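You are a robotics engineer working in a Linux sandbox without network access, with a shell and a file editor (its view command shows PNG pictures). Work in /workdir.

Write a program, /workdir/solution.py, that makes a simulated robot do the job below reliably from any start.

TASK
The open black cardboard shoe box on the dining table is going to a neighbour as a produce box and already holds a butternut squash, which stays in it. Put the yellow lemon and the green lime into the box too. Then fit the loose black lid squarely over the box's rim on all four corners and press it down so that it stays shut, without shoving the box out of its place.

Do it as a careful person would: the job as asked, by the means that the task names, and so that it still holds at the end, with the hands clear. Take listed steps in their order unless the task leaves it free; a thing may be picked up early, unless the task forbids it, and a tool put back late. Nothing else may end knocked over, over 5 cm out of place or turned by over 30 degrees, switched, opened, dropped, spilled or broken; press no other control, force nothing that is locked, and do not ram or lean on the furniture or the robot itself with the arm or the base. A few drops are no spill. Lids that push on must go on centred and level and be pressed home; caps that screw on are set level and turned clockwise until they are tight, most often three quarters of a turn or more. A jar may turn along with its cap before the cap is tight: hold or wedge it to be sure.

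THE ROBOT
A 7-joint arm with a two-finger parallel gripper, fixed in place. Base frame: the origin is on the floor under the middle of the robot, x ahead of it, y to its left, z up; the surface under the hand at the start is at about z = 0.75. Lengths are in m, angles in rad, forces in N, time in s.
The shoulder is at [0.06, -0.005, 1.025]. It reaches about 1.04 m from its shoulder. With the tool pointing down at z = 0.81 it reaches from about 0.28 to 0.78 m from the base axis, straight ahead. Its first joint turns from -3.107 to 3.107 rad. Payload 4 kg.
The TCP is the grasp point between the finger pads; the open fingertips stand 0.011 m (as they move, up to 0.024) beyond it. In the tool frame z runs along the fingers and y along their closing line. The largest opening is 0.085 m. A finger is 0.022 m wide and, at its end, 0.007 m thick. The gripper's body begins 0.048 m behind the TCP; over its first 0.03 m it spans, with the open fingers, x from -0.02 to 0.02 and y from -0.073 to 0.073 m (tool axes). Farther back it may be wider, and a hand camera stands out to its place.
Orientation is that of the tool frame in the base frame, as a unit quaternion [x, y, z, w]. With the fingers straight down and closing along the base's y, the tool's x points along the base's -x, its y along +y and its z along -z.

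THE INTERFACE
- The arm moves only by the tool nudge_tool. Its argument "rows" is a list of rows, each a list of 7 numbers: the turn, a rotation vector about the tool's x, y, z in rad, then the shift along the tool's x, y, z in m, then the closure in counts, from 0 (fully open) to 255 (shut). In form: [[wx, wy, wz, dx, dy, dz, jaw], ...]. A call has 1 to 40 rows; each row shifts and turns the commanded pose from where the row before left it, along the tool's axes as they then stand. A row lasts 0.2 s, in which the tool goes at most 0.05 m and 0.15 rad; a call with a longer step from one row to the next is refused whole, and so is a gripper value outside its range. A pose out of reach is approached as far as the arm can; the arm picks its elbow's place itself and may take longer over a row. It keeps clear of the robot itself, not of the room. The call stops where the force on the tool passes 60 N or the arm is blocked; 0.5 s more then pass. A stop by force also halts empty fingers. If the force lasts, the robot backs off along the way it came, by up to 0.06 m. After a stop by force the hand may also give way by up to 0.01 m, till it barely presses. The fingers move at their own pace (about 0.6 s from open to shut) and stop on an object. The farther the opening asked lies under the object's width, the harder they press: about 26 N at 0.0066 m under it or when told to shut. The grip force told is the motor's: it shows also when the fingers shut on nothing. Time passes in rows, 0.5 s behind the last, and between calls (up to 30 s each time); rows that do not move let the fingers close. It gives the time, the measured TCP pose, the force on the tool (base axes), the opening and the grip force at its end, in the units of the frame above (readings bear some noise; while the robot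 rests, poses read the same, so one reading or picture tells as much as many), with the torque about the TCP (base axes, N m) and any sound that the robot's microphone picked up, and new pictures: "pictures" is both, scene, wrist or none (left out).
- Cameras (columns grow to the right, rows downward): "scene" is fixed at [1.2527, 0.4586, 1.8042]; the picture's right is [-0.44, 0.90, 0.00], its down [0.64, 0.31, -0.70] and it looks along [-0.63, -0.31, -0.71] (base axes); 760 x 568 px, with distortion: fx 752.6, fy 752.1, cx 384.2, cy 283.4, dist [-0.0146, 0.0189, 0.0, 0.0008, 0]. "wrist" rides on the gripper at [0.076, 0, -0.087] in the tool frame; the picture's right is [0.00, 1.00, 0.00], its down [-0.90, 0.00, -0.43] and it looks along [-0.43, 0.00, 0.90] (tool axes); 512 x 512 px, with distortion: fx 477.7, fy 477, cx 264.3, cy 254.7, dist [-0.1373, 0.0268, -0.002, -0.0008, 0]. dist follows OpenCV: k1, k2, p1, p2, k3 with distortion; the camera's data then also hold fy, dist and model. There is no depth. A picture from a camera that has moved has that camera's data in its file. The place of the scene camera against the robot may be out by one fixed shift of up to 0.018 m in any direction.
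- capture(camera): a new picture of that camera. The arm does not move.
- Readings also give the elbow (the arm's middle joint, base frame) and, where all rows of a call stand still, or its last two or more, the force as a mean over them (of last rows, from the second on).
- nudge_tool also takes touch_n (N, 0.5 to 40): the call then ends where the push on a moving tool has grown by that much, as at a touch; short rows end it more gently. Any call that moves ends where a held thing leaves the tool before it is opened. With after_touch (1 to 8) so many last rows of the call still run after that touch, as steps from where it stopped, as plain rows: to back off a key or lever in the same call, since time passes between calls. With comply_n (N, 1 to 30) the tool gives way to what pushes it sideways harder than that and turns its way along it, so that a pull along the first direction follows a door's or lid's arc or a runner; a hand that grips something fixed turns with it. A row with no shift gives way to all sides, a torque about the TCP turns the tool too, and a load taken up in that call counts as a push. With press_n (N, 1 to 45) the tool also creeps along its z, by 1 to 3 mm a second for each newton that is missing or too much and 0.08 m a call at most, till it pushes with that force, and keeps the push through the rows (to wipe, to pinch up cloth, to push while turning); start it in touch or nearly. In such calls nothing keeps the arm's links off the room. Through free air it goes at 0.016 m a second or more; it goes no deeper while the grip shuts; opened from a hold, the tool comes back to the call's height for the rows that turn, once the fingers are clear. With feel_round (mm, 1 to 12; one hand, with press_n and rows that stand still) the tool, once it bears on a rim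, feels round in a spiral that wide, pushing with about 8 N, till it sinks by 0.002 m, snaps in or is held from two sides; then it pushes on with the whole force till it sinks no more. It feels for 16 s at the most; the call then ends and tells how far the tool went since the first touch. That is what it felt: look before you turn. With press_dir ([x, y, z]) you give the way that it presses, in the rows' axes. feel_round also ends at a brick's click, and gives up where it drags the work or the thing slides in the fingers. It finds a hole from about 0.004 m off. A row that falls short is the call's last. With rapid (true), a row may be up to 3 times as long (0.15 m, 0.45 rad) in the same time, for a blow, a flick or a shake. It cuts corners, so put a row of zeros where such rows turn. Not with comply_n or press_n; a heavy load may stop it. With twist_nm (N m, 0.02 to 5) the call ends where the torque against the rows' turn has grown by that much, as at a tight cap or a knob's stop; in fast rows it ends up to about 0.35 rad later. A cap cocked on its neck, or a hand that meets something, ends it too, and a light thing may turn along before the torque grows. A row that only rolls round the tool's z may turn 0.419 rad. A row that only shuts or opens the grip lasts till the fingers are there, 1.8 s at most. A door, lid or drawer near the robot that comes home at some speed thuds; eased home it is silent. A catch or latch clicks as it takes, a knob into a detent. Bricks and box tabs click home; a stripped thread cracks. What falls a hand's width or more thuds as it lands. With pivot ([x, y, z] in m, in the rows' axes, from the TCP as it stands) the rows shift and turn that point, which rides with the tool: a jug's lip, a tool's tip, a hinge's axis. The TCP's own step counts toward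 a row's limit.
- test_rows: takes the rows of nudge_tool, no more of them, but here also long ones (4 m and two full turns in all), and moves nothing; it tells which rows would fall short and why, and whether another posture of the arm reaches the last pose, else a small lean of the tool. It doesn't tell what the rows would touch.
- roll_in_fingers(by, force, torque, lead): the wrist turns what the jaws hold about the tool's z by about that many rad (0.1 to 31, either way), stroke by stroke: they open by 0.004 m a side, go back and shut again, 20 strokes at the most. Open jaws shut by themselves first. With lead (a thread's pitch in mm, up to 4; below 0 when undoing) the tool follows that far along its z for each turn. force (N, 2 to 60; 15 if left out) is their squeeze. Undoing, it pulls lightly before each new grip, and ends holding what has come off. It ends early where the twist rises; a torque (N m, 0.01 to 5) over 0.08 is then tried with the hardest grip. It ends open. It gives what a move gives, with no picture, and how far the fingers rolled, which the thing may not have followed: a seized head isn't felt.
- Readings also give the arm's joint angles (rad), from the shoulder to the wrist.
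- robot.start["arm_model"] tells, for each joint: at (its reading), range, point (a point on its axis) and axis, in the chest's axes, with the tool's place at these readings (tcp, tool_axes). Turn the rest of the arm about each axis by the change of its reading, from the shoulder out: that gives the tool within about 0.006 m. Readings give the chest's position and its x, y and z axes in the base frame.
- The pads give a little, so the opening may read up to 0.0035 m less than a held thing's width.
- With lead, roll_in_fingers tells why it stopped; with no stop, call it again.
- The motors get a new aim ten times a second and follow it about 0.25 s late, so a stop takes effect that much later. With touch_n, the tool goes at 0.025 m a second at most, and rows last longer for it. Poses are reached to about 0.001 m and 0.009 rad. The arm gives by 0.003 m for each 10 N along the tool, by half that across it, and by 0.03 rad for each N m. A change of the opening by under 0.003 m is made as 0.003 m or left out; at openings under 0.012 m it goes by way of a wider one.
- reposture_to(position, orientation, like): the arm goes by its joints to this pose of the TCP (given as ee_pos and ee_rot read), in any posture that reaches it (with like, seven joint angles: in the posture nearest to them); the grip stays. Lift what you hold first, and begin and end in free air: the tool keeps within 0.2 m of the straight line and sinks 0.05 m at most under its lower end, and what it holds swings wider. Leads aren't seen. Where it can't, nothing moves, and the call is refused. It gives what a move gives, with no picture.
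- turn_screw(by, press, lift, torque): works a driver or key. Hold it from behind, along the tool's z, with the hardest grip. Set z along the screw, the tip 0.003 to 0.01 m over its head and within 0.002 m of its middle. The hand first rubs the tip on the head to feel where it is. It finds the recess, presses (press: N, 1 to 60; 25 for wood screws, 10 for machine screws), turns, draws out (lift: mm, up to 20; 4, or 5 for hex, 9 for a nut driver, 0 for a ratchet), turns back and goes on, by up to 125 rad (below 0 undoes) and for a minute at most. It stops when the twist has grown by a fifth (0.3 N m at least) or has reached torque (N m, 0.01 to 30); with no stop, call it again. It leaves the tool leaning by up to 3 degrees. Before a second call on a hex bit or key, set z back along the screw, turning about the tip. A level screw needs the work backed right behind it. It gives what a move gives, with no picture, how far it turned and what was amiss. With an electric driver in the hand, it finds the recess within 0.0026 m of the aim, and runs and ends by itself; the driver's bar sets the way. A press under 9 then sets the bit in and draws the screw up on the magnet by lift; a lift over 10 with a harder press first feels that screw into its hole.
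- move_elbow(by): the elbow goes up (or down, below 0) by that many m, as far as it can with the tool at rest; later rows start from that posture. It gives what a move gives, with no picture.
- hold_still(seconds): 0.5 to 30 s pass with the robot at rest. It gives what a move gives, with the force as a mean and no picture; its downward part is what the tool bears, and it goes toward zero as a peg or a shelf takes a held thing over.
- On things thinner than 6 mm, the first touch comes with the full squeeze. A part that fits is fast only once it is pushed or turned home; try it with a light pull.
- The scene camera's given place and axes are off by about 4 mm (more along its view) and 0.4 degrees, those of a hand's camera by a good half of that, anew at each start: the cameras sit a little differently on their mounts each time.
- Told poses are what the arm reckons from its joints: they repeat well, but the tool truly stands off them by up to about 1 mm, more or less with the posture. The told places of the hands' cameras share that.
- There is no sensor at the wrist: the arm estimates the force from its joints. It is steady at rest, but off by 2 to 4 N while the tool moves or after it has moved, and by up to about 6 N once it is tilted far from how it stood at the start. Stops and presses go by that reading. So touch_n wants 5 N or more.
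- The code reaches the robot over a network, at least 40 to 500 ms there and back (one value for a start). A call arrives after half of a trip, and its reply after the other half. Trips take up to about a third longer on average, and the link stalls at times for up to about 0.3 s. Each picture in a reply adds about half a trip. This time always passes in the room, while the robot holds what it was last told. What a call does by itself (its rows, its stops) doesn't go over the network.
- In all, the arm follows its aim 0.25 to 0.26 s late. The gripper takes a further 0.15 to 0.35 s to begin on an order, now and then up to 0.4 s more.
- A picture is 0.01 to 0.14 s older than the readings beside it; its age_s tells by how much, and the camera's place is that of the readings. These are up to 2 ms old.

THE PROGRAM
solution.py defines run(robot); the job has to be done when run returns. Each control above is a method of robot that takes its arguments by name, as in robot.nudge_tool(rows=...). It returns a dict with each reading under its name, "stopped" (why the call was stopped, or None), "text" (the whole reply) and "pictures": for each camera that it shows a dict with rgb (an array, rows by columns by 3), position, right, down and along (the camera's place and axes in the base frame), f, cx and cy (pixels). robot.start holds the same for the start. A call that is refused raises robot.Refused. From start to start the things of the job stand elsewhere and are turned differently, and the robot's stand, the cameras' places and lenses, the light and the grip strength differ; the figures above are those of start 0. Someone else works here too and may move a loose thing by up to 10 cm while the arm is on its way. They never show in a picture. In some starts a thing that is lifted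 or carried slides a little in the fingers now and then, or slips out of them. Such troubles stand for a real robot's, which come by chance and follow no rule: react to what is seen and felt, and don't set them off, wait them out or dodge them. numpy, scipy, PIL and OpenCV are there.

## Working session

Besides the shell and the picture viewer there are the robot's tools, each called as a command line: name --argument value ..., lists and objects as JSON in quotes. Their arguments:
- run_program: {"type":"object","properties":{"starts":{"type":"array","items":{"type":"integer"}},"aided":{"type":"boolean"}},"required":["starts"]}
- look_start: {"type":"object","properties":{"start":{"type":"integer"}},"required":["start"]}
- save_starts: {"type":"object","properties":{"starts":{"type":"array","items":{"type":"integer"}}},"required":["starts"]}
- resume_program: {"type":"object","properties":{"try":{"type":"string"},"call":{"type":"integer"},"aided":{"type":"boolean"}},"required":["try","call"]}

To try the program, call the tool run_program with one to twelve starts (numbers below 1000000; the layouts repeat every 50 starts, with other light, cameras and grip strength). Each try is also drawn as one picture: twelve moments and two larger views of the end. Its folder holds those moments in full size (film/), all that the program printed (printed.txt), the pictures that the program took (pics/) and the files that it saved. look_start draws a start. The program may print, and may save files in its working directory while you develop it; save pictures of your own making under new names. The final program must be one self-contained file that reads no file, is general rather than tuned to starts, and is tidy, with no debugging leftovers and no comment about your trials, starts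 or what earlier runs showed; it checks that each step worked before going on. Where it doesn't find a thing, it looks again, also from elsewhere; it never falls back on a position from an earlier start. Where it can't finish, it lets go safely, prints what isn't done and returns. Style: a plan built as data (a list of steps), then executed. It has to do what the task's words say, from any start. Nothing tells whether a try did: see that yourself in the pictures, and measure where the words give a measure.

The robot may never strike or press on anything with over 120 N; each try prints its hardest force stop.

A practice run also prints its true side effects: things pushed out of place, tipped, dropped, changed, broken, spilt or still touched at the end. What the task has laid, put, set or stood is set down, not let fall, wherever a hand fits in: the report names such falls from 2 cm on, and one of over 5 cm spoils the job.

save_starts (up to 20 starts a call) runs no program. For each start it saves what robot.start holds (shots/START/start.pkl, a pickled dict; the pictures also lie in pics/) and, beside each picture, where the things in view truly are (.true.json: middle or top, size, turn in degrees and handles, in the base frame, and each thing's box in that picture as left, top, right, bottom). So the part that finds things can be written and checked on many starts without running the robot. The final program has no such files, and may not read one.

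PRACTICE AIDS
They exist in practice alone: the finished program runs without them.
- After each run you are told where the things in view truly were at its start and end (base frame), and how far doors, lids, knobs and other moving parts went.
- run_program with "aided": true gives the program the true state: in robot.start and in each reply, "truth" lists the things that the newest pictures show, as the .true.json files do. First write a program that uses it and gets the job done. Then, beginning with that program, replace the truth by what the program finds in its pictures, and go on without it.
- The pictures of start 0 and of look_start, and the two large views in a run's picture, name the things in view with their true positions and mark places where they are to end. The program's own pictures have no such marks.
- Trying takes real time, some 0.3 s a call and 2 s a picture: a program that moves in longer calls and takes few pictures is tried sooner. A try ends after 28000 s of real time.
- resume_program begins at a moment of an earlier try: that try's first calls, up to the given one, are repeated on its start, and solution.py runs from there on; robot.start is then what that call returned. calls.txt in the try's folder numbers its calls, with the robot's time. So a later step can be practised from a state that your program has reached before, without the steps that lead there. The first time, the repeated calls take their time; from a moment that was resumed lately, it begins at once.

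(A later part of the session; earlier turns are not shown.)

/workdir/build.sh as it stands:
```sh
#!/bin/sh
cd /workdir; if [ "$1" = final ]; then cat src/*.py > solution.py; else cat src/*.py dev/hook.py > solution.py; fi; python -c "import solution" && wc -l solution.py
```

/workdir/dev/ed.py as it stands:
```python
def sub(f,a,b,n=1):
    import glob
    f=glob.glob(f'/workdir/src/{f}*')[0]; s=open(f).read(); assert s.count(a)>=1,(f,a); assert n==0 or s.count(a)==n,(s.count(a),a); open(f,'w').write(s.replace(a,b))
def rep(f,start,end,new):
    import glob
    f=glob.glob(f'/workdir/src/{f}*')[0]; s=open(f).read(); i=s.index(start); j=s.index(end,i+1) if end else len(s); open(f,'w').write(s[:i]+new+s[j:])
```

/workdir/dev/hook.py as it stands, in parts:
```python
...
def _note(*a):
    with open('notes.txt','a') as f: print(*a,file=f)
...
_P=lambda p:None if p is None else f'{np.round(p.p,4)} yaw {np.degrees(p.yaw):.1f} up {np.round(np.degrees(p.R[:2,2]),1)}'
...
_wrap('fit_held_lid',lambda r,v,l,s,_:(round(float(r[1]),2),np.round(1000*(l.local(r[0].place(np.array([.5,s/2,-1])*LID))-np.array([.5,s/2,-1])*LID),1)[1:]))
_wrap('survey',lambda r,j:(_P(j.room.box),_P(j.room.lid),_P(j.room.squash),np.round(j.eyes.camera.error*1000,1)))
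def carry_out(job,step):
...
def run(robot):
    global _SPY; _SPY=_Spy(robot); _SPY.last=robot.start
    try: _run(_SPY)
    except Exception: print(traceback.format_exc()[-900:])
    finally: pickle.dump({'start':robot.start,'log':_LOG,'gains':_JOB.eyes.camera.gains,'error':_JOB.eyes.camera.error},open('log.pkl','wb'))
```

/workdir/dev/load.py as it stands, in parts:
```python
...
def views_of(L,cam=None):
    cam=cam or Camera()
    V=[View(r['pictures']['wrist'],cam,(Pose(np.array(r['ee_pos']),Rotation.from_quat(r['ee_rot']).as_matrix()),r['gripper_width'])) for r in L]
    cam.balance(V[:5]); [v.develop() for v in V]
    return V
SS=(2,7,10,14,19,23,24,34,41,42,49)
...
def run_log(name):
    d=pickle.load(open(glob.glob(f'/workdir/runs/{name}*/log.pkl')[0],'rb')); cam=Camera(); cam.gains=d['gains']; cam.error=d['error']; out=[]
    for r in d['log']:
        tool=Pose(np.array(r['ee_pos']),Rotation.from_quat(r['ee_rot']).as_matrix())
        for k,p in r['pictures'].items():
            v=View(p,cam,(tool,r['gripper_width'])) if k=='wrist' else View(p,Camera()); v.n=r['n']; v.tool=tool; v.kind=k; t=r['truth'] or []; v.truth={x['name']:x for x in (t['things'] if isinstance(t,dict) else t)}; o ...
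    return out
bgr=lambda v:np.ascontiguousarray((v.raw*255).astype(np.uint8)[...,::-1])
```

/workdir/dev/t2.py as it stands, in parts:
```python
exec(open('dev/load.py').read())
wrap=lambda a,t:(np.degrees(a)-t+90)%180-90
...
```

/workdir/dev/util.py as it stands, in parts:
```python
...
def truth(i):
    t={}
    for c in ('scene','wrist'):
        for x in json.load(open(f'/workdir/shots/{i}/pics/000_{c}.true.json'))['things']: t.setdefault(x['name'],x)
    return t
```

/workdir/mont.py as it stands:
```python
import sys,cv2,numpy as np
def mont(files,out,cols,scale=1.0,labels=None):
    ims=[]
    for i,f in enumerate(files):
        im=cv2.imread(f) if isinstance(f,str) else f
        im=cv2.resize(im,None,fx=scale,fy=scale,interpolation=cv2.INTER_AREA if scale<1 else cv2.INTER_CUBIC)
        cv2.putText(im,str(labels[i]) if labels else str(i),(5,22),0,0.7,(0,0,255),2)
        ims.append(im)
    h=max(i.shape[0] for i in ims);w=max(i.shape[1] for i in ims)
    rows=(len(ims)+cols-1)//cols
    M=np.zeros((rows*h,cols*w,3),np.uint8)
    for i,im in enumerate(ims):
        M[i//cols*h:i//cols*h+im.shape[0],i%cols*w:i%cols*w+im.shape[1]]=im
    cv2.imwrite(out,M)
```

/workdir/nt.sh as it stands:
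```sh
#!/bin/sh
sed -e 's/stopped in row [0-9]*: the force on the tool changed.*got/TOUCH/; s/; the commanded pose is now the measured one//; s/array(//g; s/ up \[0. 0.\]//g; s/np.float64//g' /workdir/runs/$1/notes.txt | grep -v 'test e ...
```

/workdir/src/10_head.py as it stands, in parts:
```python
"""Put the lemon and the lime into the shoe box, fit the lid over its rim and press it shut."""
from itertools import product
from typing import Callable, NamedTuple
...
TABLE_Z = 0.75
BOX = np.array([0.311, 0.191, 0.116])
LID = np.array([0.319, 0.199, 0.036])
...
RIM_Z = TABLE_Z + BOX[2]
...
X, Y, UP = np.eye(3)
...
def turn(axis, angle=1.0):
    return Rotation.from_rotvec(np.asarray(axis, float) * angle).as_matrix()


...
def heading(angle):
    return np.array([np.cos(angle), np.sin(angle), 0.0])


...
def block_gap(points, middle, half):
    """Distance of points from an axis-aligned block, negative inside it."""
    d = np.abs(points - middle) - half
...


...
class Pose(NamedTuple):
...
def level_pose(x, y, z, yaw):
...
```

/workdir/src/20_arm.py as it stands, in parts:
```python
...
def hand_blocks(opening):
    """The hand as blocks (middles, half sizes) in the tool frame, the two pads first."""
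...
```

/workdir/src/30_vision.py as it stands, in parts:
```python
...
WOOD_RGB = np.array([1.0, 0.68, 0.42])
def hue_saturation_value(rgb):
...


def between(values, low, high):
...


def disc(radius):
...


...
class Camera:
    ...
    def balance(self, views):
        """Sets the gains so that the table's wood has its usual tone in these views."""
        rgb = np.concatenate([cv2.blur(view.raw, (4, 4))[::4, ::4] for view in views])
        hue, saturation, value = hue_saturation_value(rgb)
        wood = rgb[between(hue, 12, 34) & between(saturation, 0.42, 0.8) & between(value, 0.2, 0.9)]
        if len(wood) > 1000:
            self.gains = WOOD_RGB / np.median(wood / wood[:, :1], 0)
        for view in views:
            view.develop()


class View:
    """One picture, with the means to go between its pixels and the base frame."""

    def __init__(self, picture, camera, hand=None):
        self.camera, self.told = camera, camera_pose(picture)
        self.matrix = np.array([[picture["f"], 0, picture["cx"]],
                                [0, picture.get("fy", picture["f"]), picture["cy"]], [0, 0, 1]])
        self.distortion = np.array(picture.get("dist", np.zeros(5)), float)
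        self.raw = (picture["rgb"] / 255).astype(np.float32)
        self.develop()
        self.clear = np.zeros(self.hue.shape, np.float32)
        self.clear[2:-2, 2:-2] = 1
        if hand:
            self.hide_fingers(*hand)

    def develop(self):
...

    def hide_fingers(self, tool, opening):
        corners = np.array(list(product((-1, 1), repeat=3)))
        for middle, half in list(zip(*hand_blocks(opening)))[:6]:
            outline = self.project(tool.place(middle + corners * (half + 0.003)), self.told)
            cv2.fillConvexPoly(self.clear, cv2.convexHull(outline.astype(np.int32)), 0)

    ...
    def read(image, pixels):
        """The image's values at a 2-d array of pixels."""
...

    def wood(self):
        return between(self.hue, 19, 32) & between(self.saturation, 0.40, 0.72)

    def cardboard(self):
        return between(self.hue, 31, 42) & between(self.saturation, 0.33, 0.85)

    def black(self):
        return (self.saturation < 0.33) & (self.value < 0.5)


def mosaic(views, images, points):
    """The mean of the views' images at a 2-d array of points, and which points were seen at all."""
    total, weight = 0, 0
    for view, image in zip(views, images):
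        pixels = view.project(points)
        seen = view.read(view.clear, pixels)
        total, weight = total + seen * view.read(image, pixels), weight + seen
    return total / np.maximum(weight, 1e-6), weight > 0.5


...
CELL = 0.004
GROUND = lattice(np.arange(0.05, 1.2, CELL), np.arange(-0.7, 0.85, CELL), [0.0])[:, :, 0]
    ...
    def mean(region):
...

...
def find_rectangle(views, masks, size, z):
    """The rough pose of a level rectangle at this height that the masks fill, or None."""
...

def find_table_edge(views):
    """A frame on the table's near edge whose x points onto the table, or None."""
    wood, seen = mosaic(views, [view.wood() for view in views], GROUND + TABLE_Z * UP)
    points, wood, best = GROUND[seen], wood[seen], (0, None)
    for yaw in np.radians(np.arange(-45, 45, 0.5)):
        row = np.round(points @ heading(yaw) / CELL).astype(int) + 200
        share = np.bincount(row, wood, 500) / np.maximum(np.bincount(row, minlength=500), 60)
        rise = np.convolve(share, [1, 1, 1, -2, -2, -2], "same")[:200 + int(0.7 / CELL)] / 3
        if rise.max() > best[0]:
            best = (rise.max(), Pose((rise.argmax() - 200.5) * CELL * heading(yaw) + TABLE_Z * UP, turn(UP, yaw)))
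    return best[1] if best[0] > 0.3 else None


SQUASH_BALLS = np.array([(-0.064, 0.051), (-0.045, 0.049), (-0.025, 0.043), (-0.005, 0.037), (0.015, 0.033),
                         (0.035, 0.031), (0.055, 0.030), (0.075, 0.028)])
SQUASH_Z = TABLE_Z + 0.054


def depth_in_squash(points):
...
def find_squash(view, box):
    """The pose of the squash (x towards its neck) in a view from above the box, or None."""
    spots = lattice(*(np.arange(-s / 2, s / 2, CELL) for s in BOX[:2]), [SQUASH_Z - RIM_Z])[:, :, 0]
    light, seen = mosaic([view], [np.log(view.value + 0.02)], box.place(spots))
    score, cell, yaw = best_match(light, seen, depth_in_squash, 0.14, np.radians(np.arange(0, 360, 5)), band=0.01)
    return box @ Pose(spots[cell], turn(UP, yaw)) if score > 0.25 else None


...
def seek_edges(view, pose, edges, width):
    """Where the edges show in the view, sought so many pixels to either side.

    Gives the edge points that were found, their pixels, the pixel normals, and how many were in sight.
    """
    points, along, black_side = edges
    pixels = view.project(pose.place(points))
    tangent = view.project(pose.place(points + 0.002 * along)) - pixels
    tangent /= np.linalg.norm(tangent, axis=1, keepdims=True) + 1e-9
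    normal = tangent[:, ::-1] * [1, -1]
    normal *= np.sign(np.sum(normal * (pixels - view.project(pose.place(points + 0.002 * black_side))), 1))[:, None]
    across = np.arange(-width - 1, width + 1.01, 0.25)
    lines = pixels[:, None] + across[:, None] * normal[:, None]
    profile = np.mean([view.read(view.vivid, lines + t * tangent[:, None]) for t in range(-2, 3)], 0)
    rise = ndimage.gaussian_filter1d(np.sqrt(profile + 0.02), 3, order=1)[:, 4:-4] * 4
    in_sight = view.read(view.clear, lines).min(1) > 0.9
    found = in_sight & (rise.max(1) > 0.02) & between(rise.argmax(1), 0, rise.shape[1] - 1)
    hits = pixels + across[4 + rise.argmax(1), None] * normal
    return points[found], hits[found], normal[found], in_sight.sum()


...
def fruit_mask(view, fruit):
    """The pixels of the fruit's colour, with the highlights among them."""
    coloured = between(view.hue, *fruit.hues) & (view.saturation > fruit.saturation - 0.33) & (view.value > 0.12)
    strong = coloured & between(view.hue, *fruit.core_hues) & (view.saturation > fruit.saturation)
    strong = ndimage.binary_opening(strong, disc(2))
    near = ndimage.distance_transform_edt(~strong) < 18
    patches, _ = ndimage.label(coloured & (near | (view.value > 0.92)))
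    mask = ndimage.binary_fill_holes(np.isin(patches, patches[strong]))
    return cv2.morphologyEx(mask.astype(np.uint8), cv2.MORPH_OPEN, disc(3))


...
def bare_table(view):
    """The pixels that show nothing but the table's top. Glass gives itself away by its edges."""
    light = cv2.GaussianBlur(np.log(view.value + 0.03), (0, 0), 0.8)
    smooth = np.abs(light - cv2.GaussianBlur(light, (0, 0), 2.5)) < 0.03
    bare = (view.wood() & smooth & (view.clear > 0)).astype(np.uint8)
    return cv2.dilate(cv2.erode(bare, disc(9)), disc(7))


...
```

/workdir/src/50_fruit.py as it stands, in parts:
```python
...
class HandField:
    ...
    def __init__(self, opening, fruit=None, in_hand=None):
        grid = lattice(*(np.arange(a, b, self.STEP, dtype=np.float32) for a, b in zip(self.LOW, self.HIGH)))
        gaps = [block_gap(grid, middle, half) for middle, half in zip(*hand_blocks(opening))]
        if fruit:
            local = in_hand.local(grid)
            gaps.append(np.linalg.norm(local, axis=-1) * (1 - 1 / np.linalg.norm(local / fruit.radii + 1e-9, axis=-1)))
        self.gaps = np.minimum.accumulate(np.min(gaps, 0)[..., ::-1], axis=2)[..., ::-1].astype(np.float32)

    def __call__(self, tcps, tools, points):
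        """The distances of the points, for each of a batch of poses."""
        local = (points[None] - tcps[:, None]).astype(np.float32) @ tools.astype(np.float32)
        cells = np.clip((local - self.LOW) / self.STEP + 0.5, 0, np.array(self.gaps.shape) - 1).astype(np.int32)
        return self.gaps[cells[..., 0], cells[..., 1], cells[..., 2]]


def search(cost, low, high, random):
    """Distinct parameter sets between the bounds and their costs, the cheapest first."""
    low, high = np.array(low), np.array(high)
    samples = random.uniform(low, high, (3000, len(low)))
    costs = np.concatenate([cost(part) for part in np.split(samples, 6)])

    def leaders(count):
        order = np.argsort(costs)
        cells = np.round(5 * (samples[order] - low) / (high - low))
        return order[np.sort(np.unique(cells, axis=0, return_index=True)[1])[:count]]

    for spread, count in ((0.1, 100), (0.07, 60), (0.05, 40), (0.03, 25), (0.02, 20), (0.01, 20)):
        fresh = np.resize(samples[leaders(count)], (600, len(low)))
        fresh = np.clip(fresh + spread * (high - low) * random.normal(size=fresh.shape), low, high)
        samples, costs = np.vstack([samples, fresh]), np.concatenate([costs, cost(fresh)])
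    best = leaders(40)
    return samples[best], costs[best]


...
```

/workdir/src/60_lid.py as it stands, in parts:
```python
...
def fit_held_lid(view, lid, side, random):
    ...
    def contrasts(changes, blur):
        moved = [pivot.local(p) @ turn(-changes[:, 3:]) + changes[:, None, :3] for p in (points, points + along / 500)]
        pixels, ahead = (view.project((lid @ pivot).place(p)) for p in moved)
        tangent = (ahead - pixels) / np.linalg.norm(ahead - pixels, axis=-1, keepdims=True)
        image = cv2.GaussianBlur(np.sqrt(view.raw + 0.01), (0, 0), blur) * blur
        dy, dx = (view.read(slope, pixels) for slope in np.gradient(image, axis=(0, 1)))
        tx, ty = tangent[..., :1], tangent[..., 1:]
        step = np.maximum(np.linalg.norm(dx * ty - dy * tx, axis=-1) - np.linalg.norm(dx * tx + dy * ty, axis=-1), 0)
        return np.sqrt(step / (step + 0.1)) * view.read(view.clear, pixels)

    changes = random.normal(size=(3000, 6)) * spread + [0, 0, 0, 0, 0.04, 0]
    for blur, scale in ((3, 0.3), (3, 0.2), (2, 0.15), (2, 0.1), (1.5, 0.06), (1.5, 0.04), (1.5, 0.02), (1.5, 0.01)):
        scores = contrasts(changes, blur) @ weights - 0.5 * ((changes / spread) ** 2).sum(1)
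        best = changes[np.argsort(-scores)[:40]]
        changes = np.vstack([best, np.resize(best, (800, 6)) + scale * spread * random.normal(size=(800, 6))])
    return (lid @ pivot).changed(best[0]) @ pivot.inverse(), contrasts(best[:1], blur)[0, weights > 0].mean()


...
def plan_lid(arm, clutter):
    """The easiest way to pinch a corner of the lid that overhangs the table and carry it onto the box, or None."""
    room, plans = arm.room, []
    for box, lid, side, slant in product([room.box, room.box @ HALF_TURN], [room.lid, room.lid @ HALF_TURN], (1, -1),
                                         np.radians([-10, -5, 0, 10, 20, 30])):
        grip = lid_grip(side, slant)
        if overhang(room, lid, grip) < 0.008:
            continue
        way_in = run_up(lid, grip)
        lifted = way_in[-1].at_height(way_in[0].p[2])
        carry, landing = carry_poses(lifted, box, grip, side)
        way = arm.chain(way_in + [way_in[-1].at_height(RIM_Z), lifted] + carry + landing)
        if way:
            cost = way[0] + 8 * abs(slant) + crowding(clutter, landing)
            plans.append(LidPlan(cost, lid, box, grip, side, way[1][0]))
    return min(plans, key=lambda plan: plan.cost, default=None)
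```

run_program --starts '[7,19,34,23,50,51,53,54,55,56,58,59]' --aided true

```text
start 7: the program ran to its end; ended at 353 s after 204 calls; force stops 0; side effects: none; picture: runs/026_start7/film.png
truly, at the start (base frame, m): lemon middle [0.829, -0.093, 0.778], turned -85.0 degrees; shoe box middle [0.5, 0.16, 0.808], turned -90.0 degrees; lime middle [0.821, 0.291, 0.773], turned -108.0 degrees
truly, at the end (base frame, m): shoe box middle [0.501, 0.158, 0.808], turned -90.0 degrees; box lid middle [0.501, 0.158, 0.852], turned -90.0 degrees
truly, parts that move: dial turns from 0 (shut) to 355 (open) degrees: 0 at the start, 0 to 0 on the way, 0 at the end
The lemon and the lime are in the box, and its lid is shut.

start 19: the program ran to its end; ended at 386 s after 216 calls; force stops 0; side effects: none; picture: runs/026_start19/film.png
truly, at the start (base frame, m): lemon middle [0.879, -0.043, 0.778], turned 23.0 degrees; shoe box middle [0.6, 0.16, 0.808], turned -90.0 degrees; lime middle [0.744, 0.09, 0.773], turned 8.0 degrees; butternut squash middle [0.635, 0.158, 0.804], turned -90.0 degrees
truly, at the end (base frame, m): shoe box middle [0.601, 0.16, 0.808], turned -90.0 degrees; box lid middle [0.601, 0.16, 0.852], turned -90.0 degrees
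truly, parts that move: dial turns from 0 (shut) to 355 (open) degrees: 0 at the start, 0 to 0 on the way, 0 at the end
The lemon and the lime are in the box, and its lid is shut.

start 34: the program ran to its end; ended at 385 s after 208 calls; force stops 0; side effects: none; picture: runs/026_start34/film.png
truly, at the start (base frame, m): lemon middle [0.781, -0.281, 0.778], turned -75.0 degrees; shoe box middle [0.45, -0.09, 0.808], turned -90.0 degrees; lime middle [0.766, 0.018, 0.773], turned -83.0 degrees; box lid middle [0.35, 0.24, 0.768], turned 180.0 degrees
truly, at the end (base frame, m): shoe box middle [0.451, -0.096, 0.808], turned -90.0 degrees; box lid middle [0.451, -0.096, 0.853], turned -90.0 degrees
truly, parts that move: dial turns from 0 (shut) to 355 (open) degrees: 0 at the start, 0 to 0 on the way, 0 at the end
The lemon and the lime are in the box, and its lid is shut.

start 23: the program did not end by itself; ended at 171 s after 101 calls; force stops 0; side effects: lime is still touched; picture: runs/026_start23/film.png
truly, at the start (base frame, m): lemon middle [0.717, -0.197, 0.778], turned 14.0 degrees; shoe box middle [0.45, 0.01, 0.808], turned -90.0 degrees; lime middle [0.808, 0.131, 0.773], turned 63.0 degrees; butternut squash middle [0.485, 0.008, 0.804], turned -90.0 degrees
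truly, at the end (base frame, m): lemon middle [0.401, -0.063, 0.782], turned -2.0 degrees; shoe box middle [0.45, 0.01, 0.808], turned -90.0 degrees; lime middle [0.768, 0.126, 0.97], turned 62.0 degrees; hen shaker middle [0.68, 0.18, 0.784], turned -120.0 degrees; mug middle [0.768, -0.011, 0.798], turned -140.0 degrees; hen shaker middle [0.65, 0.12, 0.784], turned -80.0 degrees; bud vase middle [0.6, 0.27, 0.825], turned 180.0 degrees; fork middle [0.95, 0.29, 0.751], turned -176.0 degrees; butternut squash middle [0.485, 0.008, 0.804], turned -90.0 degrees; side plate middle [0.95, -0.13, 0.759], turned 180.0 degrees; side plate middle [0.95, 0.43, 0.759], turned 180.0 degrees
truly, parts that move: dial turns from 0 (shut) to 355 (open) degrees: 0 at the start, 0 to 0 on the way, 0 at the end

start 50: the program did not end by itself; ended at 234 s after 130 calls; force stops 0; side effects: shoe box/cap is still touched; picture: runs/026_start50/film.png
truly, at the start (base frame, m): lemon middle [0.71, 0.013, 0.778], turned -163.0 degrees; shoe box middle [0.55, 0.06, 0.808], turned -90.0 degrees; lime middle [0.715, -0.158, 0.773], turned 65.0 degrees; napkin middle [0.57, -0.221, 0.752], its own corners [[0.68, -0.129, 0.751], [0.673, -0.128, 0.752], [0.675, -0.136, 0.753], [0.677, -0.139, 0.754]], 26% lying open
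truly, at the end (base frame, m): lemon middle [0.497, -0.017, 0.782], turned -139.0 degrees; shoe box middle [0.55, 0.06, 0.808], turned -90.0 degrees; lime middle [0.501, 0.083, 0.777], turned -161.0 degrees; box lid middle [0.45, 0.39, 0.768], turned 180.0 degrees; napkin middle [0.57, 0.619, 0.752], its own corners [[0.657, 0.733, 0.751], [0.65, 0.733, 0.752], [0.653, 0.726, 0.753], [0.656, 0.723, 0.754]], 26% lying open; bud vase middle [0.7, 0.32, 0.825], turned 180.0 degrees
truly, parts that move: dial turns from 0 (shut) to 355 (open) degrees: 0 at the start, 0 to 0 on the way, 0 at the end

start 51: the program ran to its end; ended at 241 s after 136 calls; force stops 0; side effects: none; picture: runs/026_start51/film.png
truly, at the start (base frame, m): lemon middle [0.703, -0.193, 0.778], turned -80.0 degrees; shoe box middle [0.5, 0.06, 0.808], turned -90.0 degrees; lime middle [0.794, -0.095, 0.773], turned -145.0 degrees; butternut squash middle [0.535, 0.058, 0.804], turned -90.0 degrees; napkin middle [0.52, -0.221, 0.752], its own corners [[0.63, -0.129, 0.751], [0.623, -0.128, 0.752], [0.625, -0.136, 0.753], [0.627, -0.139, 0.754]], 26% lying open
truly, at the end (base frame, m): lemon middle [0.454, -0.017, 0.782], turned 4.0 degrees; shoe box middle [0.5, 0.06, 0.808], turned -90.0 degrees; lime middle [0.449, 0.079, 0.777], turned 10.0 degrees; box lid middle [0.4, 0.39, 0.768], turned 180.0 degrees; bud vase middle [0.65, 0.32, 0.825], turned 180.0 degrees; butternut squash middle [0.535, 0.058, 0.804], turned -90.0 degrees; napkin middle [0.52, 0.619, 0.752], its own corners [[0.607, 0.733, 0.751], [0.6, 0.733, 0.752], [0.603, 0.726, 0.753], [0.606, 0.723, 0.754]], 26% lying open
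truly, parts that move: dial turns from 0 (shut) to 355 (open) degrees: 0 at the start, 0 to 0 on the way, 0 at the end
lay the lid on the box: the place is out of reach
lay the lid on the box: the place is out of reach
lay the lid on the box: the place is out of reach
lay the lid on the box: the place is out of reach
Not done: lay the lid on the box; fit the lid over all four corners; press the lid shut

start 53: the program ran to its end; ended at 412 s after 179 calls; force stops 0; side effects: none; picture: runs/026_start53/film.png
truly, at the start (base frame, m): lemon middle [0.855, -0.11, 0.778], turned 114.0 degrees; shoe box middle [0.55, 0.11, 0.808], turned -90.0 degrees; lime middle [0.684, -0.017, 0.773], turned 92.0 degrees; butternut squash middle [0.585, 0.108, 0.804], turned -90.0 degrees; napkin middle [0.57, -0.171, 0.752], its own corners [[0.68, -0.079, 0.751], [0.673, -0.078, 0.752], [0.675, -0.086, 0.753], [0.677, -0.089, 0.754]], 26% lying open
truly, at the end (base frame, m): lemon middle [0.495, 0.044, 0.783], turned 148.0 degrees; shoe box middle [0.55, 0.11, 0.808], turned -90.0 degrees; lime middle [0.496, 0.158, 0.777], turned 99.0 degrees; box lid middle [0.45, 0.44, 0.768], turned 180.0 degrees; butternut squash middle [0.585, 0.108, 0.804], turned -90.0 degrees
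truly, parts that move: dial turns from 0 (shut) to 355 (open) degrees: 0 at the start, 0 to 0 on the way, 0 at the end
lay the lid on the box: the lid is no longer where it was
lay the lid on the box: the lid is no longer where it was
lay the lid on the box: the lid is no longer where it was
lay the lid on the box: the lid is no longer where it was
Not done: lay the lid on the box; fit the lid over all four corners; press the lid shut

start 54: the program ran to its end; ended at 460 s after 209 calls; force stops 0; side effects: none; picture: runs/026_start54/film.png
truly, at the start (base frame, m): lemon middle [0.728, -0.032, 0.778], turned 12.0 degrees; shoe box middle [0.55, 0.06, 0.808], turned -90.0 degrees; lime middle [0.829, -0.162, 0.773], turned -110.0 degrees; butternut squash middle [0.585, 0.058, 0.804], turned -90.0 degrees; box lid middle [0.45, 0.39, 0.768], turned 180.0 degrees; bud vase middle [0.7, 0.32, 0.825], turned 180.0 degrees
truly, at the end (base frame, m): shoe box middle [0.551, 0.059, 0.808], turned -90.0 degrees; box lid middle [0.551, 0.058, 0.853], turned -90.0 degrees
truly, parts that move: dial turns from 0 (shut) to 355 (open) degrees: 0 at the start, 0 to 0 on the way, 0 at the end
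lay the lid on the box: the lid is no longer where it was
The lemon and the lime are in the box, and its lid is shut.

start 55: the program ran to its end; ended at 345 s after 190 calls; force stops 0; side effects: none; picture: runs/026_start55/film.png
truly, at the start (base frame, m): lemon middle [0.716, 0.052, 0.778], turned 19.0 degrees; shoe box middle [0.55, 0.16, 0.808], turned -90.0 degrees; lime middle [0.743, -0.104, 0.773], turned 32.0 degrees
truly, at the end (base frame, m): shoe box middle [0.551, 0.159, 0.808], turned -90.0 degrees; box lid middle [0.551, 0.159, 0.852], turned -90.0 degrees
truly, parts that move: dial turns from 0 (shut) to 355 (open) degrees: 0 at the start, 0 to 0 on the way, 0 at the end
The lemon and the lime are in the box, and its lid is shut.

start 56: the program ran to its end; ended at 366 s after 192 calls; force stops 0; side effects: none; picture: runs/026_start56/film.png
truly, at the start (base frame, m): lemon middle [0.81, -0.103, 0.778], turned -115.0 degrees; shoe box middle [0.55, 0.06, 0.808], turned -90.0 degrees; lime middle [0.751, 0.077, 0.773], turned 90.0 degrees; napkin middle [0.57, -0.221, 0.752], its own corners [[0.68, -0.129, 0.751], [0.673, -0.128, 0.752], [0.675, -0.136, 0.753], [0.677, -0.139, 0.754]], 26% lying open
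truly, at the end (base frame, m): shoe box middle [0.551, 0.056, 0.808], turned -90.0 degrees; box lid middle [0.551, 0.056, 0.852], turned -90.0 degrees
truly, parts that move: dial turns from 0 (shut) to 355 (open) degrees: 0 at the start, 0 to 0 on the way, 0 at the end
The lemon and the lime are in the box, and its lid is shut.

start 58: the program ran to its end; ended at 406 s after 197 calls; force stops 0; side effects: none; picture: runs/026_start58/film.png
truly, at the start (base frame, m): lemon middle [0.823, -0.177, 0.778], turned -100.0 degrees; shoe box middle [0.5, 0.06, 0.808], turned -90.0 degrees; lime middle [0.696, 0.056, 0.773], turned 112.0 degrees; napkin middle [0.52, -0.221, 0.752], its own corners [[0.63, -0.129, 0.751], [0.623, -0.128, 0.752], [0.625, -0.135, 0.753], [0.627, -0.139, 0.754]], 26% lying open; butternut squash middle [0.535, 0.059, 0.804], turned -90.0 degrees; dial middle [0.75, -0.3, 0.798], turned to 0.0 degrees (shut 0.0, open 355.0)
truly, at the end (base frame, m): lemon middle [0.455, -0.009, 0.782], turned -19.0 degrees; shoe box middle [0.5, 0.06, 0.808], turned -90.0 degrees; lime middle [0.446, 0.092, 0.777], turned 168.0 degrees; box lid middle [0.4, 0.39, 0.768], turned -180.0 degrees; butternut squash middle [0.535, 0.059, 0.804], turned -90.0 degrees
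truly, parts that move: dial turns from 0 (shut) to 355 (open) degrees: 0 at the start, 0 to 0 on the way, 0 at the end
lay the lid on the box: the lid is no longer where it was
lay the lid on the box: the lid is no longer where it was
lay the lid on the box: the lid is no longer where it was
lay the lid on the box: the lid is no longer where it was
Not done: lay the lid on the box; fit the lid over all four corners; press the lid shut

start 59: the program ran to its end; ended at 328 s after 180 calls; force stops 0; side effects: none; picture: runs/026_start59/film.png
truly, at the start (base frame, m): lemon middle [0.909, -0.085, 0.778], turned 179.0 degrees; shoe box middle [0.6, 0.11, 0.808], turned -90.0 degrees; lime middle [0.796, 0.138, 0.773], turned 75.0 degrees
truly, at the end (base frame, m): lemon middle [0.564, 0.043, 0.782], turned -3.0 degrees; shoe box middle [0.6, 0.11, 0.808], turned -90.0 degrees; lime middle [0.548, 0.148, 0.777], turned -155.0 degrees; box lid middle [0.5, 0.44, 0.768], turned -180.0 degrees; butternut squash middle [0.635, 0.109, 0.804], turned -90.0 degrees
truly, parts that move: dial turns from 0 (shut) to 355 (open) degrees: 0 at the start, 0 to 0 on the way, 0 at the end
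lay the lid on the box: the lid is no longer where it was
lay the lid on the box: the lid is no longer where it was
lay the lid on the box: the lid is no longer where it was
lay the lid on the box: the lid is no longer where it was
Not done: lay the lid on the box; fit the lid over all four corners; press the lid shut
```

```bash
cd /workdir; for s in 23 50; do ls runs/026_start$s; tail -3 runs/026_start$s/calls.txt; cat runs/026_start$s/printed.txt; done; free -m; for s in 51 53 54 58 59; do echo == $s; ./nt.sh 026_start$s | grep -E 'plan_lid|fit_held|survey|REFUSED|test' | head -8; done
```

```text
calls.txt
film
film.png
notes.txt
pics
printed.txt
solution.py
99 169.1 s nudge_tool
100 169.1 s test_rows
101 171.2 s nudge_tool
calls.txt
film
film.png
notes.txt
pics
printed.txt
solution.py
127 231.3 s nudge_tool
128 233.9 s nudge_tool
129 234.0 s capture
               total        used        free      shared  buff/cache   available
Mem:            3984         366        3345          13         494        3618
Swap:              0           0           0
== 51
114 plan_lid None
121 plan_lid None
128 plan_lid None
135 plan_lid None
== 53
116 plan_lid ((15.6), -1, [ 0.87, -0.5 ,  0.  ]), '[0.4501 0.439  0.786 ] yaw 0.0', '[0.5501 0.1088 0.866 ] yaw 90.0')
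122 fit_held_lid (0.52, [-20.4, -26.5]))
133 plan_lid ((15.7), -1, [ 0.87, -0.5 ,  0.  ]), '[0.4502 0.4391 0.786 ] yaw -0.0', '[0.5501 0.1089 0.866 ] yaw 90.0')
140 fit_held_lid (0.52, [-20.2, -25.7]))
151 plan_lid ((16.0), -1, [ 0.87, -0.5 ,  0.  ]), '[0.4505 0.439  0.786 ] yaw -0.0', '[0.5502 0.109  0.866 ] yaw 90.0')
158 fit_held_lid (0.51, [-19.1, -25.6]))
169 plan_lid ((15.6), -1, [ 0.87, -0.5 ,  0.  ]), '[0.4504 0.4391 0.786 ] yaw -0.1', '[0.5502 0.1089 0.866 ] yaw 90.0')
176 fit_held_lid (0.53, [-19.8, -26.4]))
== 54
111 plan_lid ((15.0), -1, [ 0.87, -0.5 ,  0.  ]), '[0.4517 0.3882 0.786 ] yaw -0.0', '[0.5515 0.0574 0.866 ] yaw 89.9')
118 fit_held_lid (0.61, [ -8.9, -26.8]))
130 plan_lid ((14.6), -1, [ 0.94, -0.34,  0.  ]), '[0.4512 0.3884 0.786 ] yaw -0.0', '[0.5507 0.0581 0.866 ] yaw 89.9')
138 fit_held_lid (0.7, [ 2.7, -0.9]))
142 fit_held_lid (0.68, [ 2.9, -0.2]))
156 fit_held_lid (0.73, [ 2.5, -1.1]))
159 fit_held_lid (0.76, [ 2.3, -0.7]))
== 58
114 plan_lid ((21.5), -1, [ 0.87, -0.5 ,  0.  ]), '[0.4018 0.3907 0.786 ] yaw -0.2', '[0.5015 0.0582 0.866 ] yaw 89.9')
122 fit_held_lid (0.51, [-27.9, -23.3]))
126 reposture_to REFUSED it found no way there; nothing moved [ 1.89  0.94  0.13  1.71 -2.3  -1.84 -1.14] [ 1.82  0.39  0.58  1.64 -2.43 -1.8  -1.51] [0.21 0.32 1.  ] [0.
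128 reposture_to REFUSED it found no way there; nothing moved [ 1.84  0.66  0.34  1.68 -2.37 -1.82 -1.33] [ 1.82  0.39  0.58  1.64 -2.43 -1.8  -1.51] [0.26 0.28 1.09] [0.
129 reposture_to REFUSED it found no way there; nothing moved [ 1.84  0.66  0.34  1.68 -2.37 -1.82 -1.33] [ 1.83  0.52  0.46  1.66 -2.4  -1.81 -1.42] [0.26 0.28 1.09] [0.
139 plan_lid ((21.2), -1, [ 0.87, -0.5 ,  0.  ]), '[0.4024 0.3901 0.786 ] yaw -0.2', '[0.5002 0.0586 0.866 ] yaw 89.8')
147 fit_held_lid (0.54, [-23.2, -25. ]))
161 plan_lid ((21.2), -1, [ 0.87, -0.5 ,  0.  ]), '[0.4023 0.3902 0.786 ] yaw -0.2', '[0.5002 0.0586 0.866 ] yaw 89.8')
== 59
112 plan_lid ((13.3), -1, [ 0.87, -0.5 ,  0.  ]), '[0.4989 0.44   0.786 ] yaw 0.1', '[0.5986 0.1094 0.866 ] yaw 90.0')
119 fit_held_lid (0.61, [-17.8, -23. ]))
131 plan_lid ((12.9), -1, [ 0.87, -0.5 ,  0.  ]), '[0.499  0.4401 0.786 ] yaw 0.1', '[0.5989 0.1101 0.866 ] yaw 90.1')
138 fit_held_lid (0.58, [-19.1, -22.8]))
150 plan_lid ((13.0), -1, [ 0.87, -0.5 ,  0.  ]), '[0.4988 0.4404 0.786 ] yaw 0.1', '[0.5992 0.1099 0.866 ] yaw 90.1')
158 fit_held_lid (0.6, [-20.3, -21.9]))
170 plan_lid ((12.9), -1, [ 0.87, -0.5 ,  0.  ]), '[0.4988 0.4401 0.786 ] yaw 0.1', '[0.5989 0.11   0.866 ] yaw 90.1')
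177 fit_held_lid (0.61, [-18.1, -22.4]))
```

View /workdir/v/a.png

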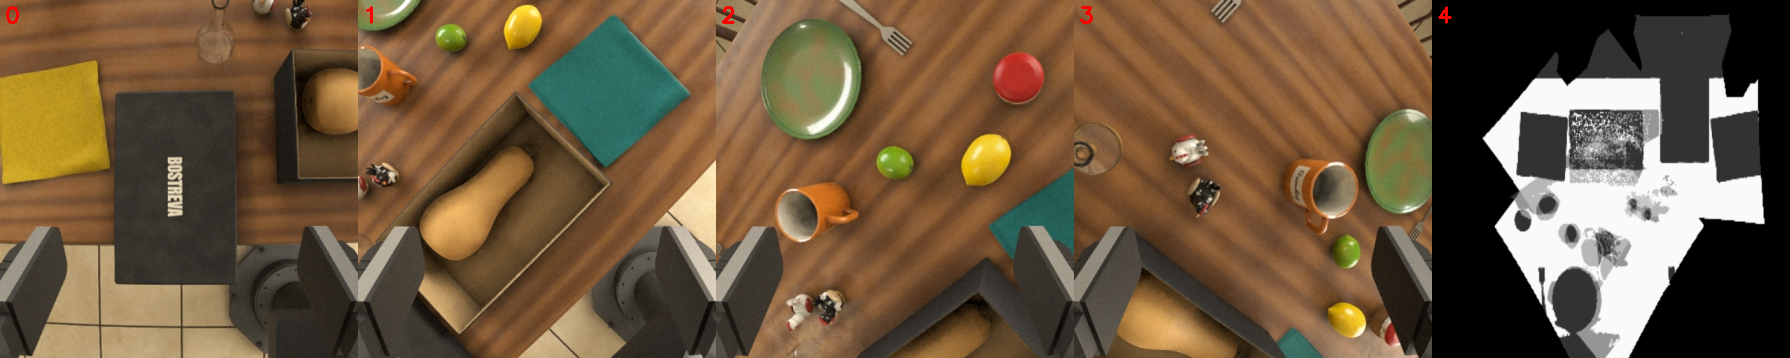

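```bash
cd /workdir; python - <<'E'
exec(open('dev/ed.py').read())
rep('30','def find_table_edge','SQUASH_BALLS','''def find_table_edge(views):
    """A frame on the table's near edge whose x points onto the table, or None.

    The edge is the line with most wood just inside it, most floor just outside it, and no wood farther out.
    """
    wood, seen = mosaic(views, [view.wood() for view in views], GROUND + TABLE_Z * UP)
    points, wood, best = GROUND[seen], wood[seen], (60, None)
    for yaw in np.radians(np.arange(-45, 45, 0.5)):
        row = np.round(points @ heading(yaw) / CELL).astype(int) + 200
        wood_before, floor_before = (np.cumsum(np.bincount(row, cells, 500)) for cells in (wood, 1 - wood))
        inside, outside = wood_before[6:] - wood_before[3:-3], floor_before[3:-3] - floor_before[:-6]
        score = np.minimum(inside, outside) - (wood_before[3:-3] - wood_before[:-6]) - 0.1 * wood_before[:-6]
        if score.max() > best[0]:
            best = (score.max(), Pose((score.argmax() - 196.5) * CELL * heading(yaw) + TABLE_Z * UP, turn(UP, yaw)))
    return best[1]


''')
rep('30','        rgb = np.concatenate([cv2.blur','class View','''        rgb = np.concatenate([cv2.blur(view.raw, (4, 4))[::4, ::4] for view in views]) / 255
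        hue, saturation, value = hue_saturation_value(rgb)
        wood = rgb[between(hue, 12, 34) & between(saturation, 0.42, 0.8) & between(value, 0.2, 0.9)]
        if len(wood) > 1000:
            self.gains = WOOD_RGB / np.median(wood / wood[:, :1], 0)


''')
rep('30','        self.raw = (picture','    def hide_fingers','''        self.raw = np.array(picture["rgb"], np.uint8)
        self.clear = np.zeros(self.raw.shape[:2], np.uint8)
        self.clear[2:-2, 2:-2] = 1
        if hand:
            self.hide_fingers(*hand)

    def colours(self):
        """The picture with the camera's colour cast taken out, from 0 to 1."""
        levels = np.linspace(0, 1, 256)[:, None]
        table = np.where(levels > 0.97, levels, np.minimum(levels * self.camera.gains, 1))
        return cv2.LUT(self.raw, table[None].astype(np.float32))

    def tones(self):
        """Hue, saturation and value."""
        return hue_saturation_value(cv2.GaussianBlur(self.colours(), (0, 0), 1.0))

''')
rep('30','    def wood(self)','def mosaic','''    def wood(self):
        hue, saturation, _ = self.tones()
        return between(hue, 19, 32) & between(saturation, 0.40, 0.72)

    def cardboard(self):
        hue, saturation, _ = self.tones()
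        return between(hue, 31, 42) & between(saturation, 0.33, 0.85)

    def black(self):
        _, saturation, value = self.tones()
        return (saturation < 0.33) & (value < 0.5)

    def vividness(self):
        """Brightness plus colourfulness: low only on black."""
        red, green, blue = cv2.split(self.colours())
        return 2 * np.maximum(np.maximum(red, green), blue) - np.minimum(np.minimum(red, green), blue)


''')
sub('30','np.log(view.value + 0.02)','np.log(view.tones()[2] + 0.02)')
sub('30','np.log(view.value + 0.03)','np.log(view.tones()[2] + 0.03)')
sub('30','''    profile = np.mean([view.read(view.vivid, lines''','''    image = view.vividness()
    profile = np.mean([view.read(image, lines''')
rep('30','    coloured = between(view.hue','    mask = ndimage','''    hue, saturation, value = view.tones()
    coloured = between(hue, *fruit.hues) & (saturation > fruit.saturation - 0.33) & (value > 0.12)
    strong = coloured & between(hue, *fruit.core_hues) & (saturation > fruit.saturation)
    strong = ndimage.binary_opening(strong, disc(2))
    near = ndimage.distance_transform_edt(~strong) < 18
    patches, _ = ndimage.label(coloured & (near | (value > 0.92)))
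''')
sub('60','np.sqrt(view.raw + 0.01)','np.sqrt(view.colours() + 0.01)')
sub('60','''        scores = contrasts(changes, blur) @ weights - 0.5 * ((changes / spread) ** 2).sum(1)
        best = changes[np.argsort(-scores)[:40]]''','''        scores = np.concatenate([contrasts(part, blur) @ weights for part in np.array_split(changes, 4)])
        best = changes[np.argsort(0.5 * ((changes / spread) ** 2).sum(1) - scores)[:40]]''')
sub('60','np.radians([-10, -5, 0, 10, 20, 30])','np.radians([-10, -5, 0, 5, 10, 20])')
sub('60','8 * abs(slant)','12 * abs(slant)')
rep('50','        gaps = [block_gap(grid','    def __call__','''        gaps = reduce(np.minimum, (block_gap(grid, *block) for block in zip(*np.float32(hand_blocks(opening)))))
        if fruit:
            for layer, gap in zip(grid, gaps):
                local = in_hand.local(layer) + 1e-9
                outside = np.linalg.norm(local, axis=-1) * (1 - 1 / np.linalg.norm(local / fruit.radii, axis=-1))
                np.minimum(gap, outside, out=gap)
        self.gaps = np.minimum.accumulate(gaps[..., ::-1], axis=2)[..., ::-1]

''')
sub('50','np.split(samples, 6)','np.split(samples, 10)')
sub('10','from itertools import product','from functools import reduce\nfrom itertools import product')
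s=open('dev/load.py').read().replace("; [v.develop() for v in V]","").replace("(v.raw*255).astype(np.uint8)[...,::-1]","v.raw[...,::-1]"); open('dev/load.py','w').write(s)
s=open('dev/hook.py').read().replace("    finally: pickle","    finally: import resource; _note('rss',resource.getrusage(0).ru_maxrss//1000,'cpu',round(time.process_time())); pickle").replace("_P(j.room.squash),","_P(j.room.squash),_P(j.room.edge),"); open('dev/hook.py','w').write(s)
E
cat > /tmp/v2.py <<'E'
exec(open('dev/load.py').read())
import os
for f in sorted(glob.glob('runs/0[12]*/log.pkl')):
    name=f.split('/')[1]; s=int(name.split('start')[1]); V=run_log(name+'/..'+'/'+name) if 0 else None
    d=pickle.load(open(f,'rb'))
    if not d['log'] or 'gains' not in d or 'wrist' not in d['log'][0]['pictures']: continue
    V=views_of(d['log'][:4]); e=find_table_edge(V); B=truth(s%50)['shoe box']['centre']
    box=find_rectangle(V,[v.cardboard() for v in V],BOX,RIM_Z); lid=find_rectangle(V,[v.black() for v in V],LID,TABLE_Z+LID[2])
    print(name,e and (round(1000*e.local(np.array(B))[0]),round(np.degrees(e.yaw),1)),box and np.round(1000*(box.p-B)[:2]),lid and np.round(1000*(lid.p-B)[:2]))
E
python /tmp/v2.py; cat dev/t2.py
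```

```text
exec(open('dev/load.py').read())
wrap=lambda a,t:(np.degrees(a)-t+90)%180-90
ims=[]
for s in SS:
    t0=time.time(); L=pickle.load(open(f'data/{s}.pkl','rb')); V=views_of(L); t=truth(s); B=np.array(t['shoe box']['centre']); Lc=B+[-0.1,0.33,0]
    S=V[:5]
    box=find_rectangle(S,[v.cardboard() for v in S],BOX,RIM_Z); lid=find_rectangle(S,[v.black() for v in S],LID,TABLE_Z+LID[2]); edge=find_table_edge(S)
    print(s,np.round(V[0].camera.gains,2),'coarse',np.round((box.p-B)[:2]*1000),np.round((lid.p-Lc)[:2]*1000),'edge',np.round(edge.p[0]-B[0],3),np.round(np.degrees(edge.yaw),1),end=' ')
    (box,lid),g=fit_blocks(V,[(BOX,True,box,LEVEL),(LID,False,lid,LEVEL)],True)
    sq=find_squash(V[-2],box)
    print('fine',np.round((box.p-B)[:2]*1000,1),round(wrap(box.yaw,90),2),np.round((lid.p-Lc)[:2]*1000,1),round(wrap(lid.yaw,0),2),np.round(g,2),np.round(V[0].camera.error*1000,1),'sq',np.round((sq.p-B)[:2]*1000),round(np.degrees(sq.yaw)),'%.1fs'%(time.time()-t0))
    for F in (LEMON,LIME):
        c=np.array(t[F.name]['centre']); ss=[x for v in V for x in sight_fruit(v,F)]
        ok=[x for x in ss if np.linalg.norm(x.at_height(c[2])-c)<0.02]
        p,m=triangulate(ok); top=min(ok,key=lambda x:x.ray[2])
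        print('     ',F.name,len(ok),'false',len(ss)-len(ok),np.round((p-c)*1000,1),round(m*1000,1),'yaw',round(wrap(np.arctan2(top.long_axis[1],top.long_axis[0]),t[F.name]['yaw'])),np.round([x.distance/np.linalg.norm(c-x.eye) for x in ok],2))Traceback (most recent call last):
  File "/tmp/v2.py", line 6, in <module>
    if not d['log'] or 'gains' not in d or 'wrist' not in d['log'][0]['pictures']: continue
           ~^^^^^^^
TypeError: list indices must be integers or slices, not str
```

```bash
cd /workdir; sed -i "s/if not d\['log'\] or/if isinstance(d,list) or not d['log'] or/" /tmp/v2.py; python /tmp/v2.py 2>&1 | paste - - ; cat > /tmp/v3.py <<'E'
exec(open('dev/load.py').read())
for s in SS:
    V=views_of(pickle.load(open(f'data/{s}.pkl','rb'))); B=np.array(truth(s)['shoe box']['centre']); S=V[:5]
    box=find_rectangle(S,[v.cardboard() for v in S],BOX,RIM_Z); lid=find_rectangle(S,[v.black() for v in S],LID,TABLE_Z+LID[2]); e=find_table_edge(S)
    b=level_pose(*B[:2],RIM_Z,np.pi/2)
    print(s,np.round(V[0].camera.gains,2),box is not None,lid is not None,e is not None,[find_squash(v,b) is not None for v in V[-2:]])
E
python /tmp/v3.py
```

```text
012_start15 (198, np.float64(0.0)) [-2.  0.] [-102.  328.]	013_start15 (198, np.float64(0.0)) [2. 0.] [-102.  328.]
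016_start10 (194, np.float64(0.0)) [2. 2.] [-98. 330.]	016_start2 (196, np.float64(0.0)) [0. 0.] [-100.  332.]
016_start23 (192, np.float64(0.0)) [ 4. -2.] [-92. 334.]	016_start24 (198, np.float64(0.0)) [-2.  0.] [-102.  328.]
016_start34 (196, np.float64(0.0)) [-4.  2.] [-100.  330.]	016_start41 (193, np.float64(0.5)) [4. 2.] [-100.  334.]
019_start10 (194, np.float64(0.0)) [2. 2.] [-98. 330.]	019_start19 (199, np.float64(0.5)) [2. 4.] [-98. 332.]
019_start24 (198, np.float64(0.0)) [-2.  0.] [-102.  332.]	019_start37 (194, np.float64(0.0)) [ 2. -2.] [-98. 330.]
019_start49 (192, np.float64(0.0)) [ 8. -2.] [-96. 330.]	019_start7 (202, np.float64(0.0)) [-6.  4.] [-106.  328.]
022_start10 (194, np.float64(0.0)) [2. 2.] [-98. 330.]	022_start15 (198, np.float64(0.0)) [2. 0.] [-102.  328.]
022_start19 (199, np.float64(0.5)) [2. 4.] [-98. 332.]	022_start20 (194, np.float64(0.0)) [2. 0.] [-94. 332.]
022_start23 (192, np.float64(0.0)) [ 4. -2.] [-92. 334.]	022_start34 (196, np.float64(0.0)) [-4.  2.] [-100.  330.]
022_start37 (194, np.float64(0.0)) [ 2. -2.] [-98. 330.]	022_start7 (202, np.float64(0.0)) [-6.  4.] [-106.  328.]
026_start19 (199, np.float64(0.5)) [2. 4.] [-98. 332.]	026_start34 (200, np.float64(0.0)) [-4.  2.] [-100.  330.]
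026_start51 (194, np.float64(0.0)) [2. 0.] [-98. 332.]	026_start53 (196, np.float64(0.0)) [-4. -2.] [-100.  326.]
026_start54 (196, np.float64(0.0)) [ 0. -4.] [-100.  328.]	026_start55 (200, np.float64(0.0)) [-4. -4.] [-104.  324.]
026_start56 (196, np.float64(0.0)) [0. 0.] [-100.  328.]	026_start58 (194, np.float64(0.0)) [2. 0.] [-98. 328.]
026_start59 (198, np.float64(0.0)) [-2.  2.] [-102.  326.]	026_start7 (202, np.float64(0.0)) [-6.  4.] [-106.  328.]
2 [1.   0.96 0.97] True True True [True, False]
7 [1.   0.98 0.97] True True True [True, False]
10 [1.   1.05 1.06] True True True [True, False]
14 [1.   0.95 0.87] True True True [True, False]
19 [1.   0.99 1.01] True True True [True, False]
23 [1.   0.94 0.86] True True True [True, False]
24 [1.   0.99 1.02] True True True [True, False]
34 [1.   1.05 1.08] True True True [True, False]
41 [1.   1.06 1.09] True True True [True, False]
42 [1.   0.97 0.89] True True True [True, False]
49 [1.   0.99 1.02] True True True [True, False]
```

```bash
cd /workdir; ./build.sh; for s in 7 19 34 55 56; do echo == $s; ./nt.sh 026_start$s | grep -E 'fit_held|REFUSED|test|left|see_lid' | cut -c1-130; done
```

```text
1767 solution.py
== 7
40 nudge_tool 76 [ 0.826 -0.097  0.785] w 0.0585 F [1.4, -0.1, -0.2] stopped in row 5: the held thing left the tool []
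129 fit_held_lid (0.68, [-1. ,  0.6]))
133 fit_held_lid (0.64, [-1.7,  1.6]))
147 fit_held_lid (0.73, [-17.3,  -1.4]))
150 fit_held_lid (0.73, [-16.7,  -1.8]))
171 see_lid_on_box ('[0.4985 0.1682 0.8854] yaw 90.5 up [0.2 6.8]', [34., 35., -4., -3.]))
190 see_lid_on_box ('[0.4981 0.1589 0.8706] yaw 90.6 up [0.2 1.1]', [ 3.,  4., -3., -2.]))
204 see_lid_on_box ('[0.4986 0.1594 0.8697] yaw 90.6 up [0.1 1. ]', [ 2.,  3., -3., -3.]))
== 19
54 nudge_tool 99 [ 0.88  -0.042  0.785] w 0.0568 F [-1.4, -0.1, -3.1] stopped in row 1: the held thing left the tool []
142 fit_held_lid (0.64, [-2.1, -0.6]))
146 fit_held_lid (0.66, [-1.9,  0.1]))
160 fit_held_lid (0.74, [-3.7,  1. ]))
163 fit_held_lid (0.71, [-3.7,  0.6]))
184 see_lid_on_box ('[0.6026 0.1687 0.8862] yaw 90.4 up [0.  6.9]', [35., 35., -3., -3.]))
202 see_lid_on_box ('[0.6021 0.1621 0.8715] yaw 90.2 up [0.2 1.2]', [ 5.,  5., -2., -2.]))
216 see_lid_on_box ('[0.6036 0.1608 0.8725] yaw 90.0 up [-0.4 -0. ]', [3., 2., 3., 2.]))
== 34
135 fit_held_lid (0.67, [-1.6,  1.4]))
139 fit_held_lid (0.62, [0.1, 1.7]))
153 fit_held_lid (0.73, [-1.8, -1. ]))
156 fit_held_lid (0.71, [-1.1, -1.2]))
177 see_lid_on_box ('[ 0.4496 -0.0814  0.8859] yaw 90.6 up [-0.5  6.9]', [36., 34., -3., -4.]))
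194 see_lid_on_box ('[ 0.4493 -0.0931  0.8712] yaw 90.7 up [-0.8  1.2]', [ 6.,  3., -1., -3.]))
208 see_lid_on_box ('[ 0.4504 -0.0936  0.8715] yaw 90.7 up [-0.3  1.2]', [ 5.,  4., -1., -2.]))
== 55
38 nudge_tool 76 [0.718 0.051 0.783] w 0.0575 F [0.3, -0.1, 1.8] stopped in row 5: the held thing left the tool []
119 fit_held_lid (0.72, [ 0.9, -2.2]))
123 fit_held_lid (0.67, [ 0.3, -2.2]))
137 fit_held_lid (0.74, [ 0.9, -1.4]))
140 fit_held_lid (0.73, [ 2.2, -0.8]))
159 see_lid_on_box ('[0.5482 0.1667 0.8864] yaw 89.7 up [0.3 6.7]', [35., 36., -3., -2.]))
176 see_lid_on_box ('[0.5479 0.1588 0.8714] yaw 90.1 up [0.3 0.5]', [ 2.,  3., -1.,  0.]))
190 see_lid_on_box ('[0.5491 0.1593 0.8701] yaw 90.2 up [0.2 0.7]', [ 2.,  2., -2., -1.]))
== 56
38 nudge_tool 78 [ 0.806 -0.106  0.784] w 0.0568 F [-0.2, -2.4, 2.7] stopped in row 5: the held thing left the tool []
81 nudge_tool 156 [0.748 0.076 0.782] w 0.0552 F [0.0, -1.3, 2.2] stopped in row 5: the held thing left the tool []
119 fit_held_lid (0.62, [1.5, 0.3]))
123 fit_held_lid (0.58, [1.4, 0.6]))
137 fit_held_lid (0.72, [3.2, 1.3]))
140 fit_held_lid (0.67, [4.2, 1.3]))
161 see_lid_on_box ('[0.5479 0.0659 0.8862] yaw 89.8 up [0.2 6.3]', [33., 34., -2., -1.]))
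178 see_lid_on_box ('[0.5482 0.0552 0.8724] yaw 90.1 up [ 0.5 -0.1]', [1., 3., 2., 3.]))
192 see_lid_on_box ('[0.5489 0.0555 0.8712] yaw 90.1 up [ 0.5 -0.2]', [-0.,  2.,  1.,  3.]))
```

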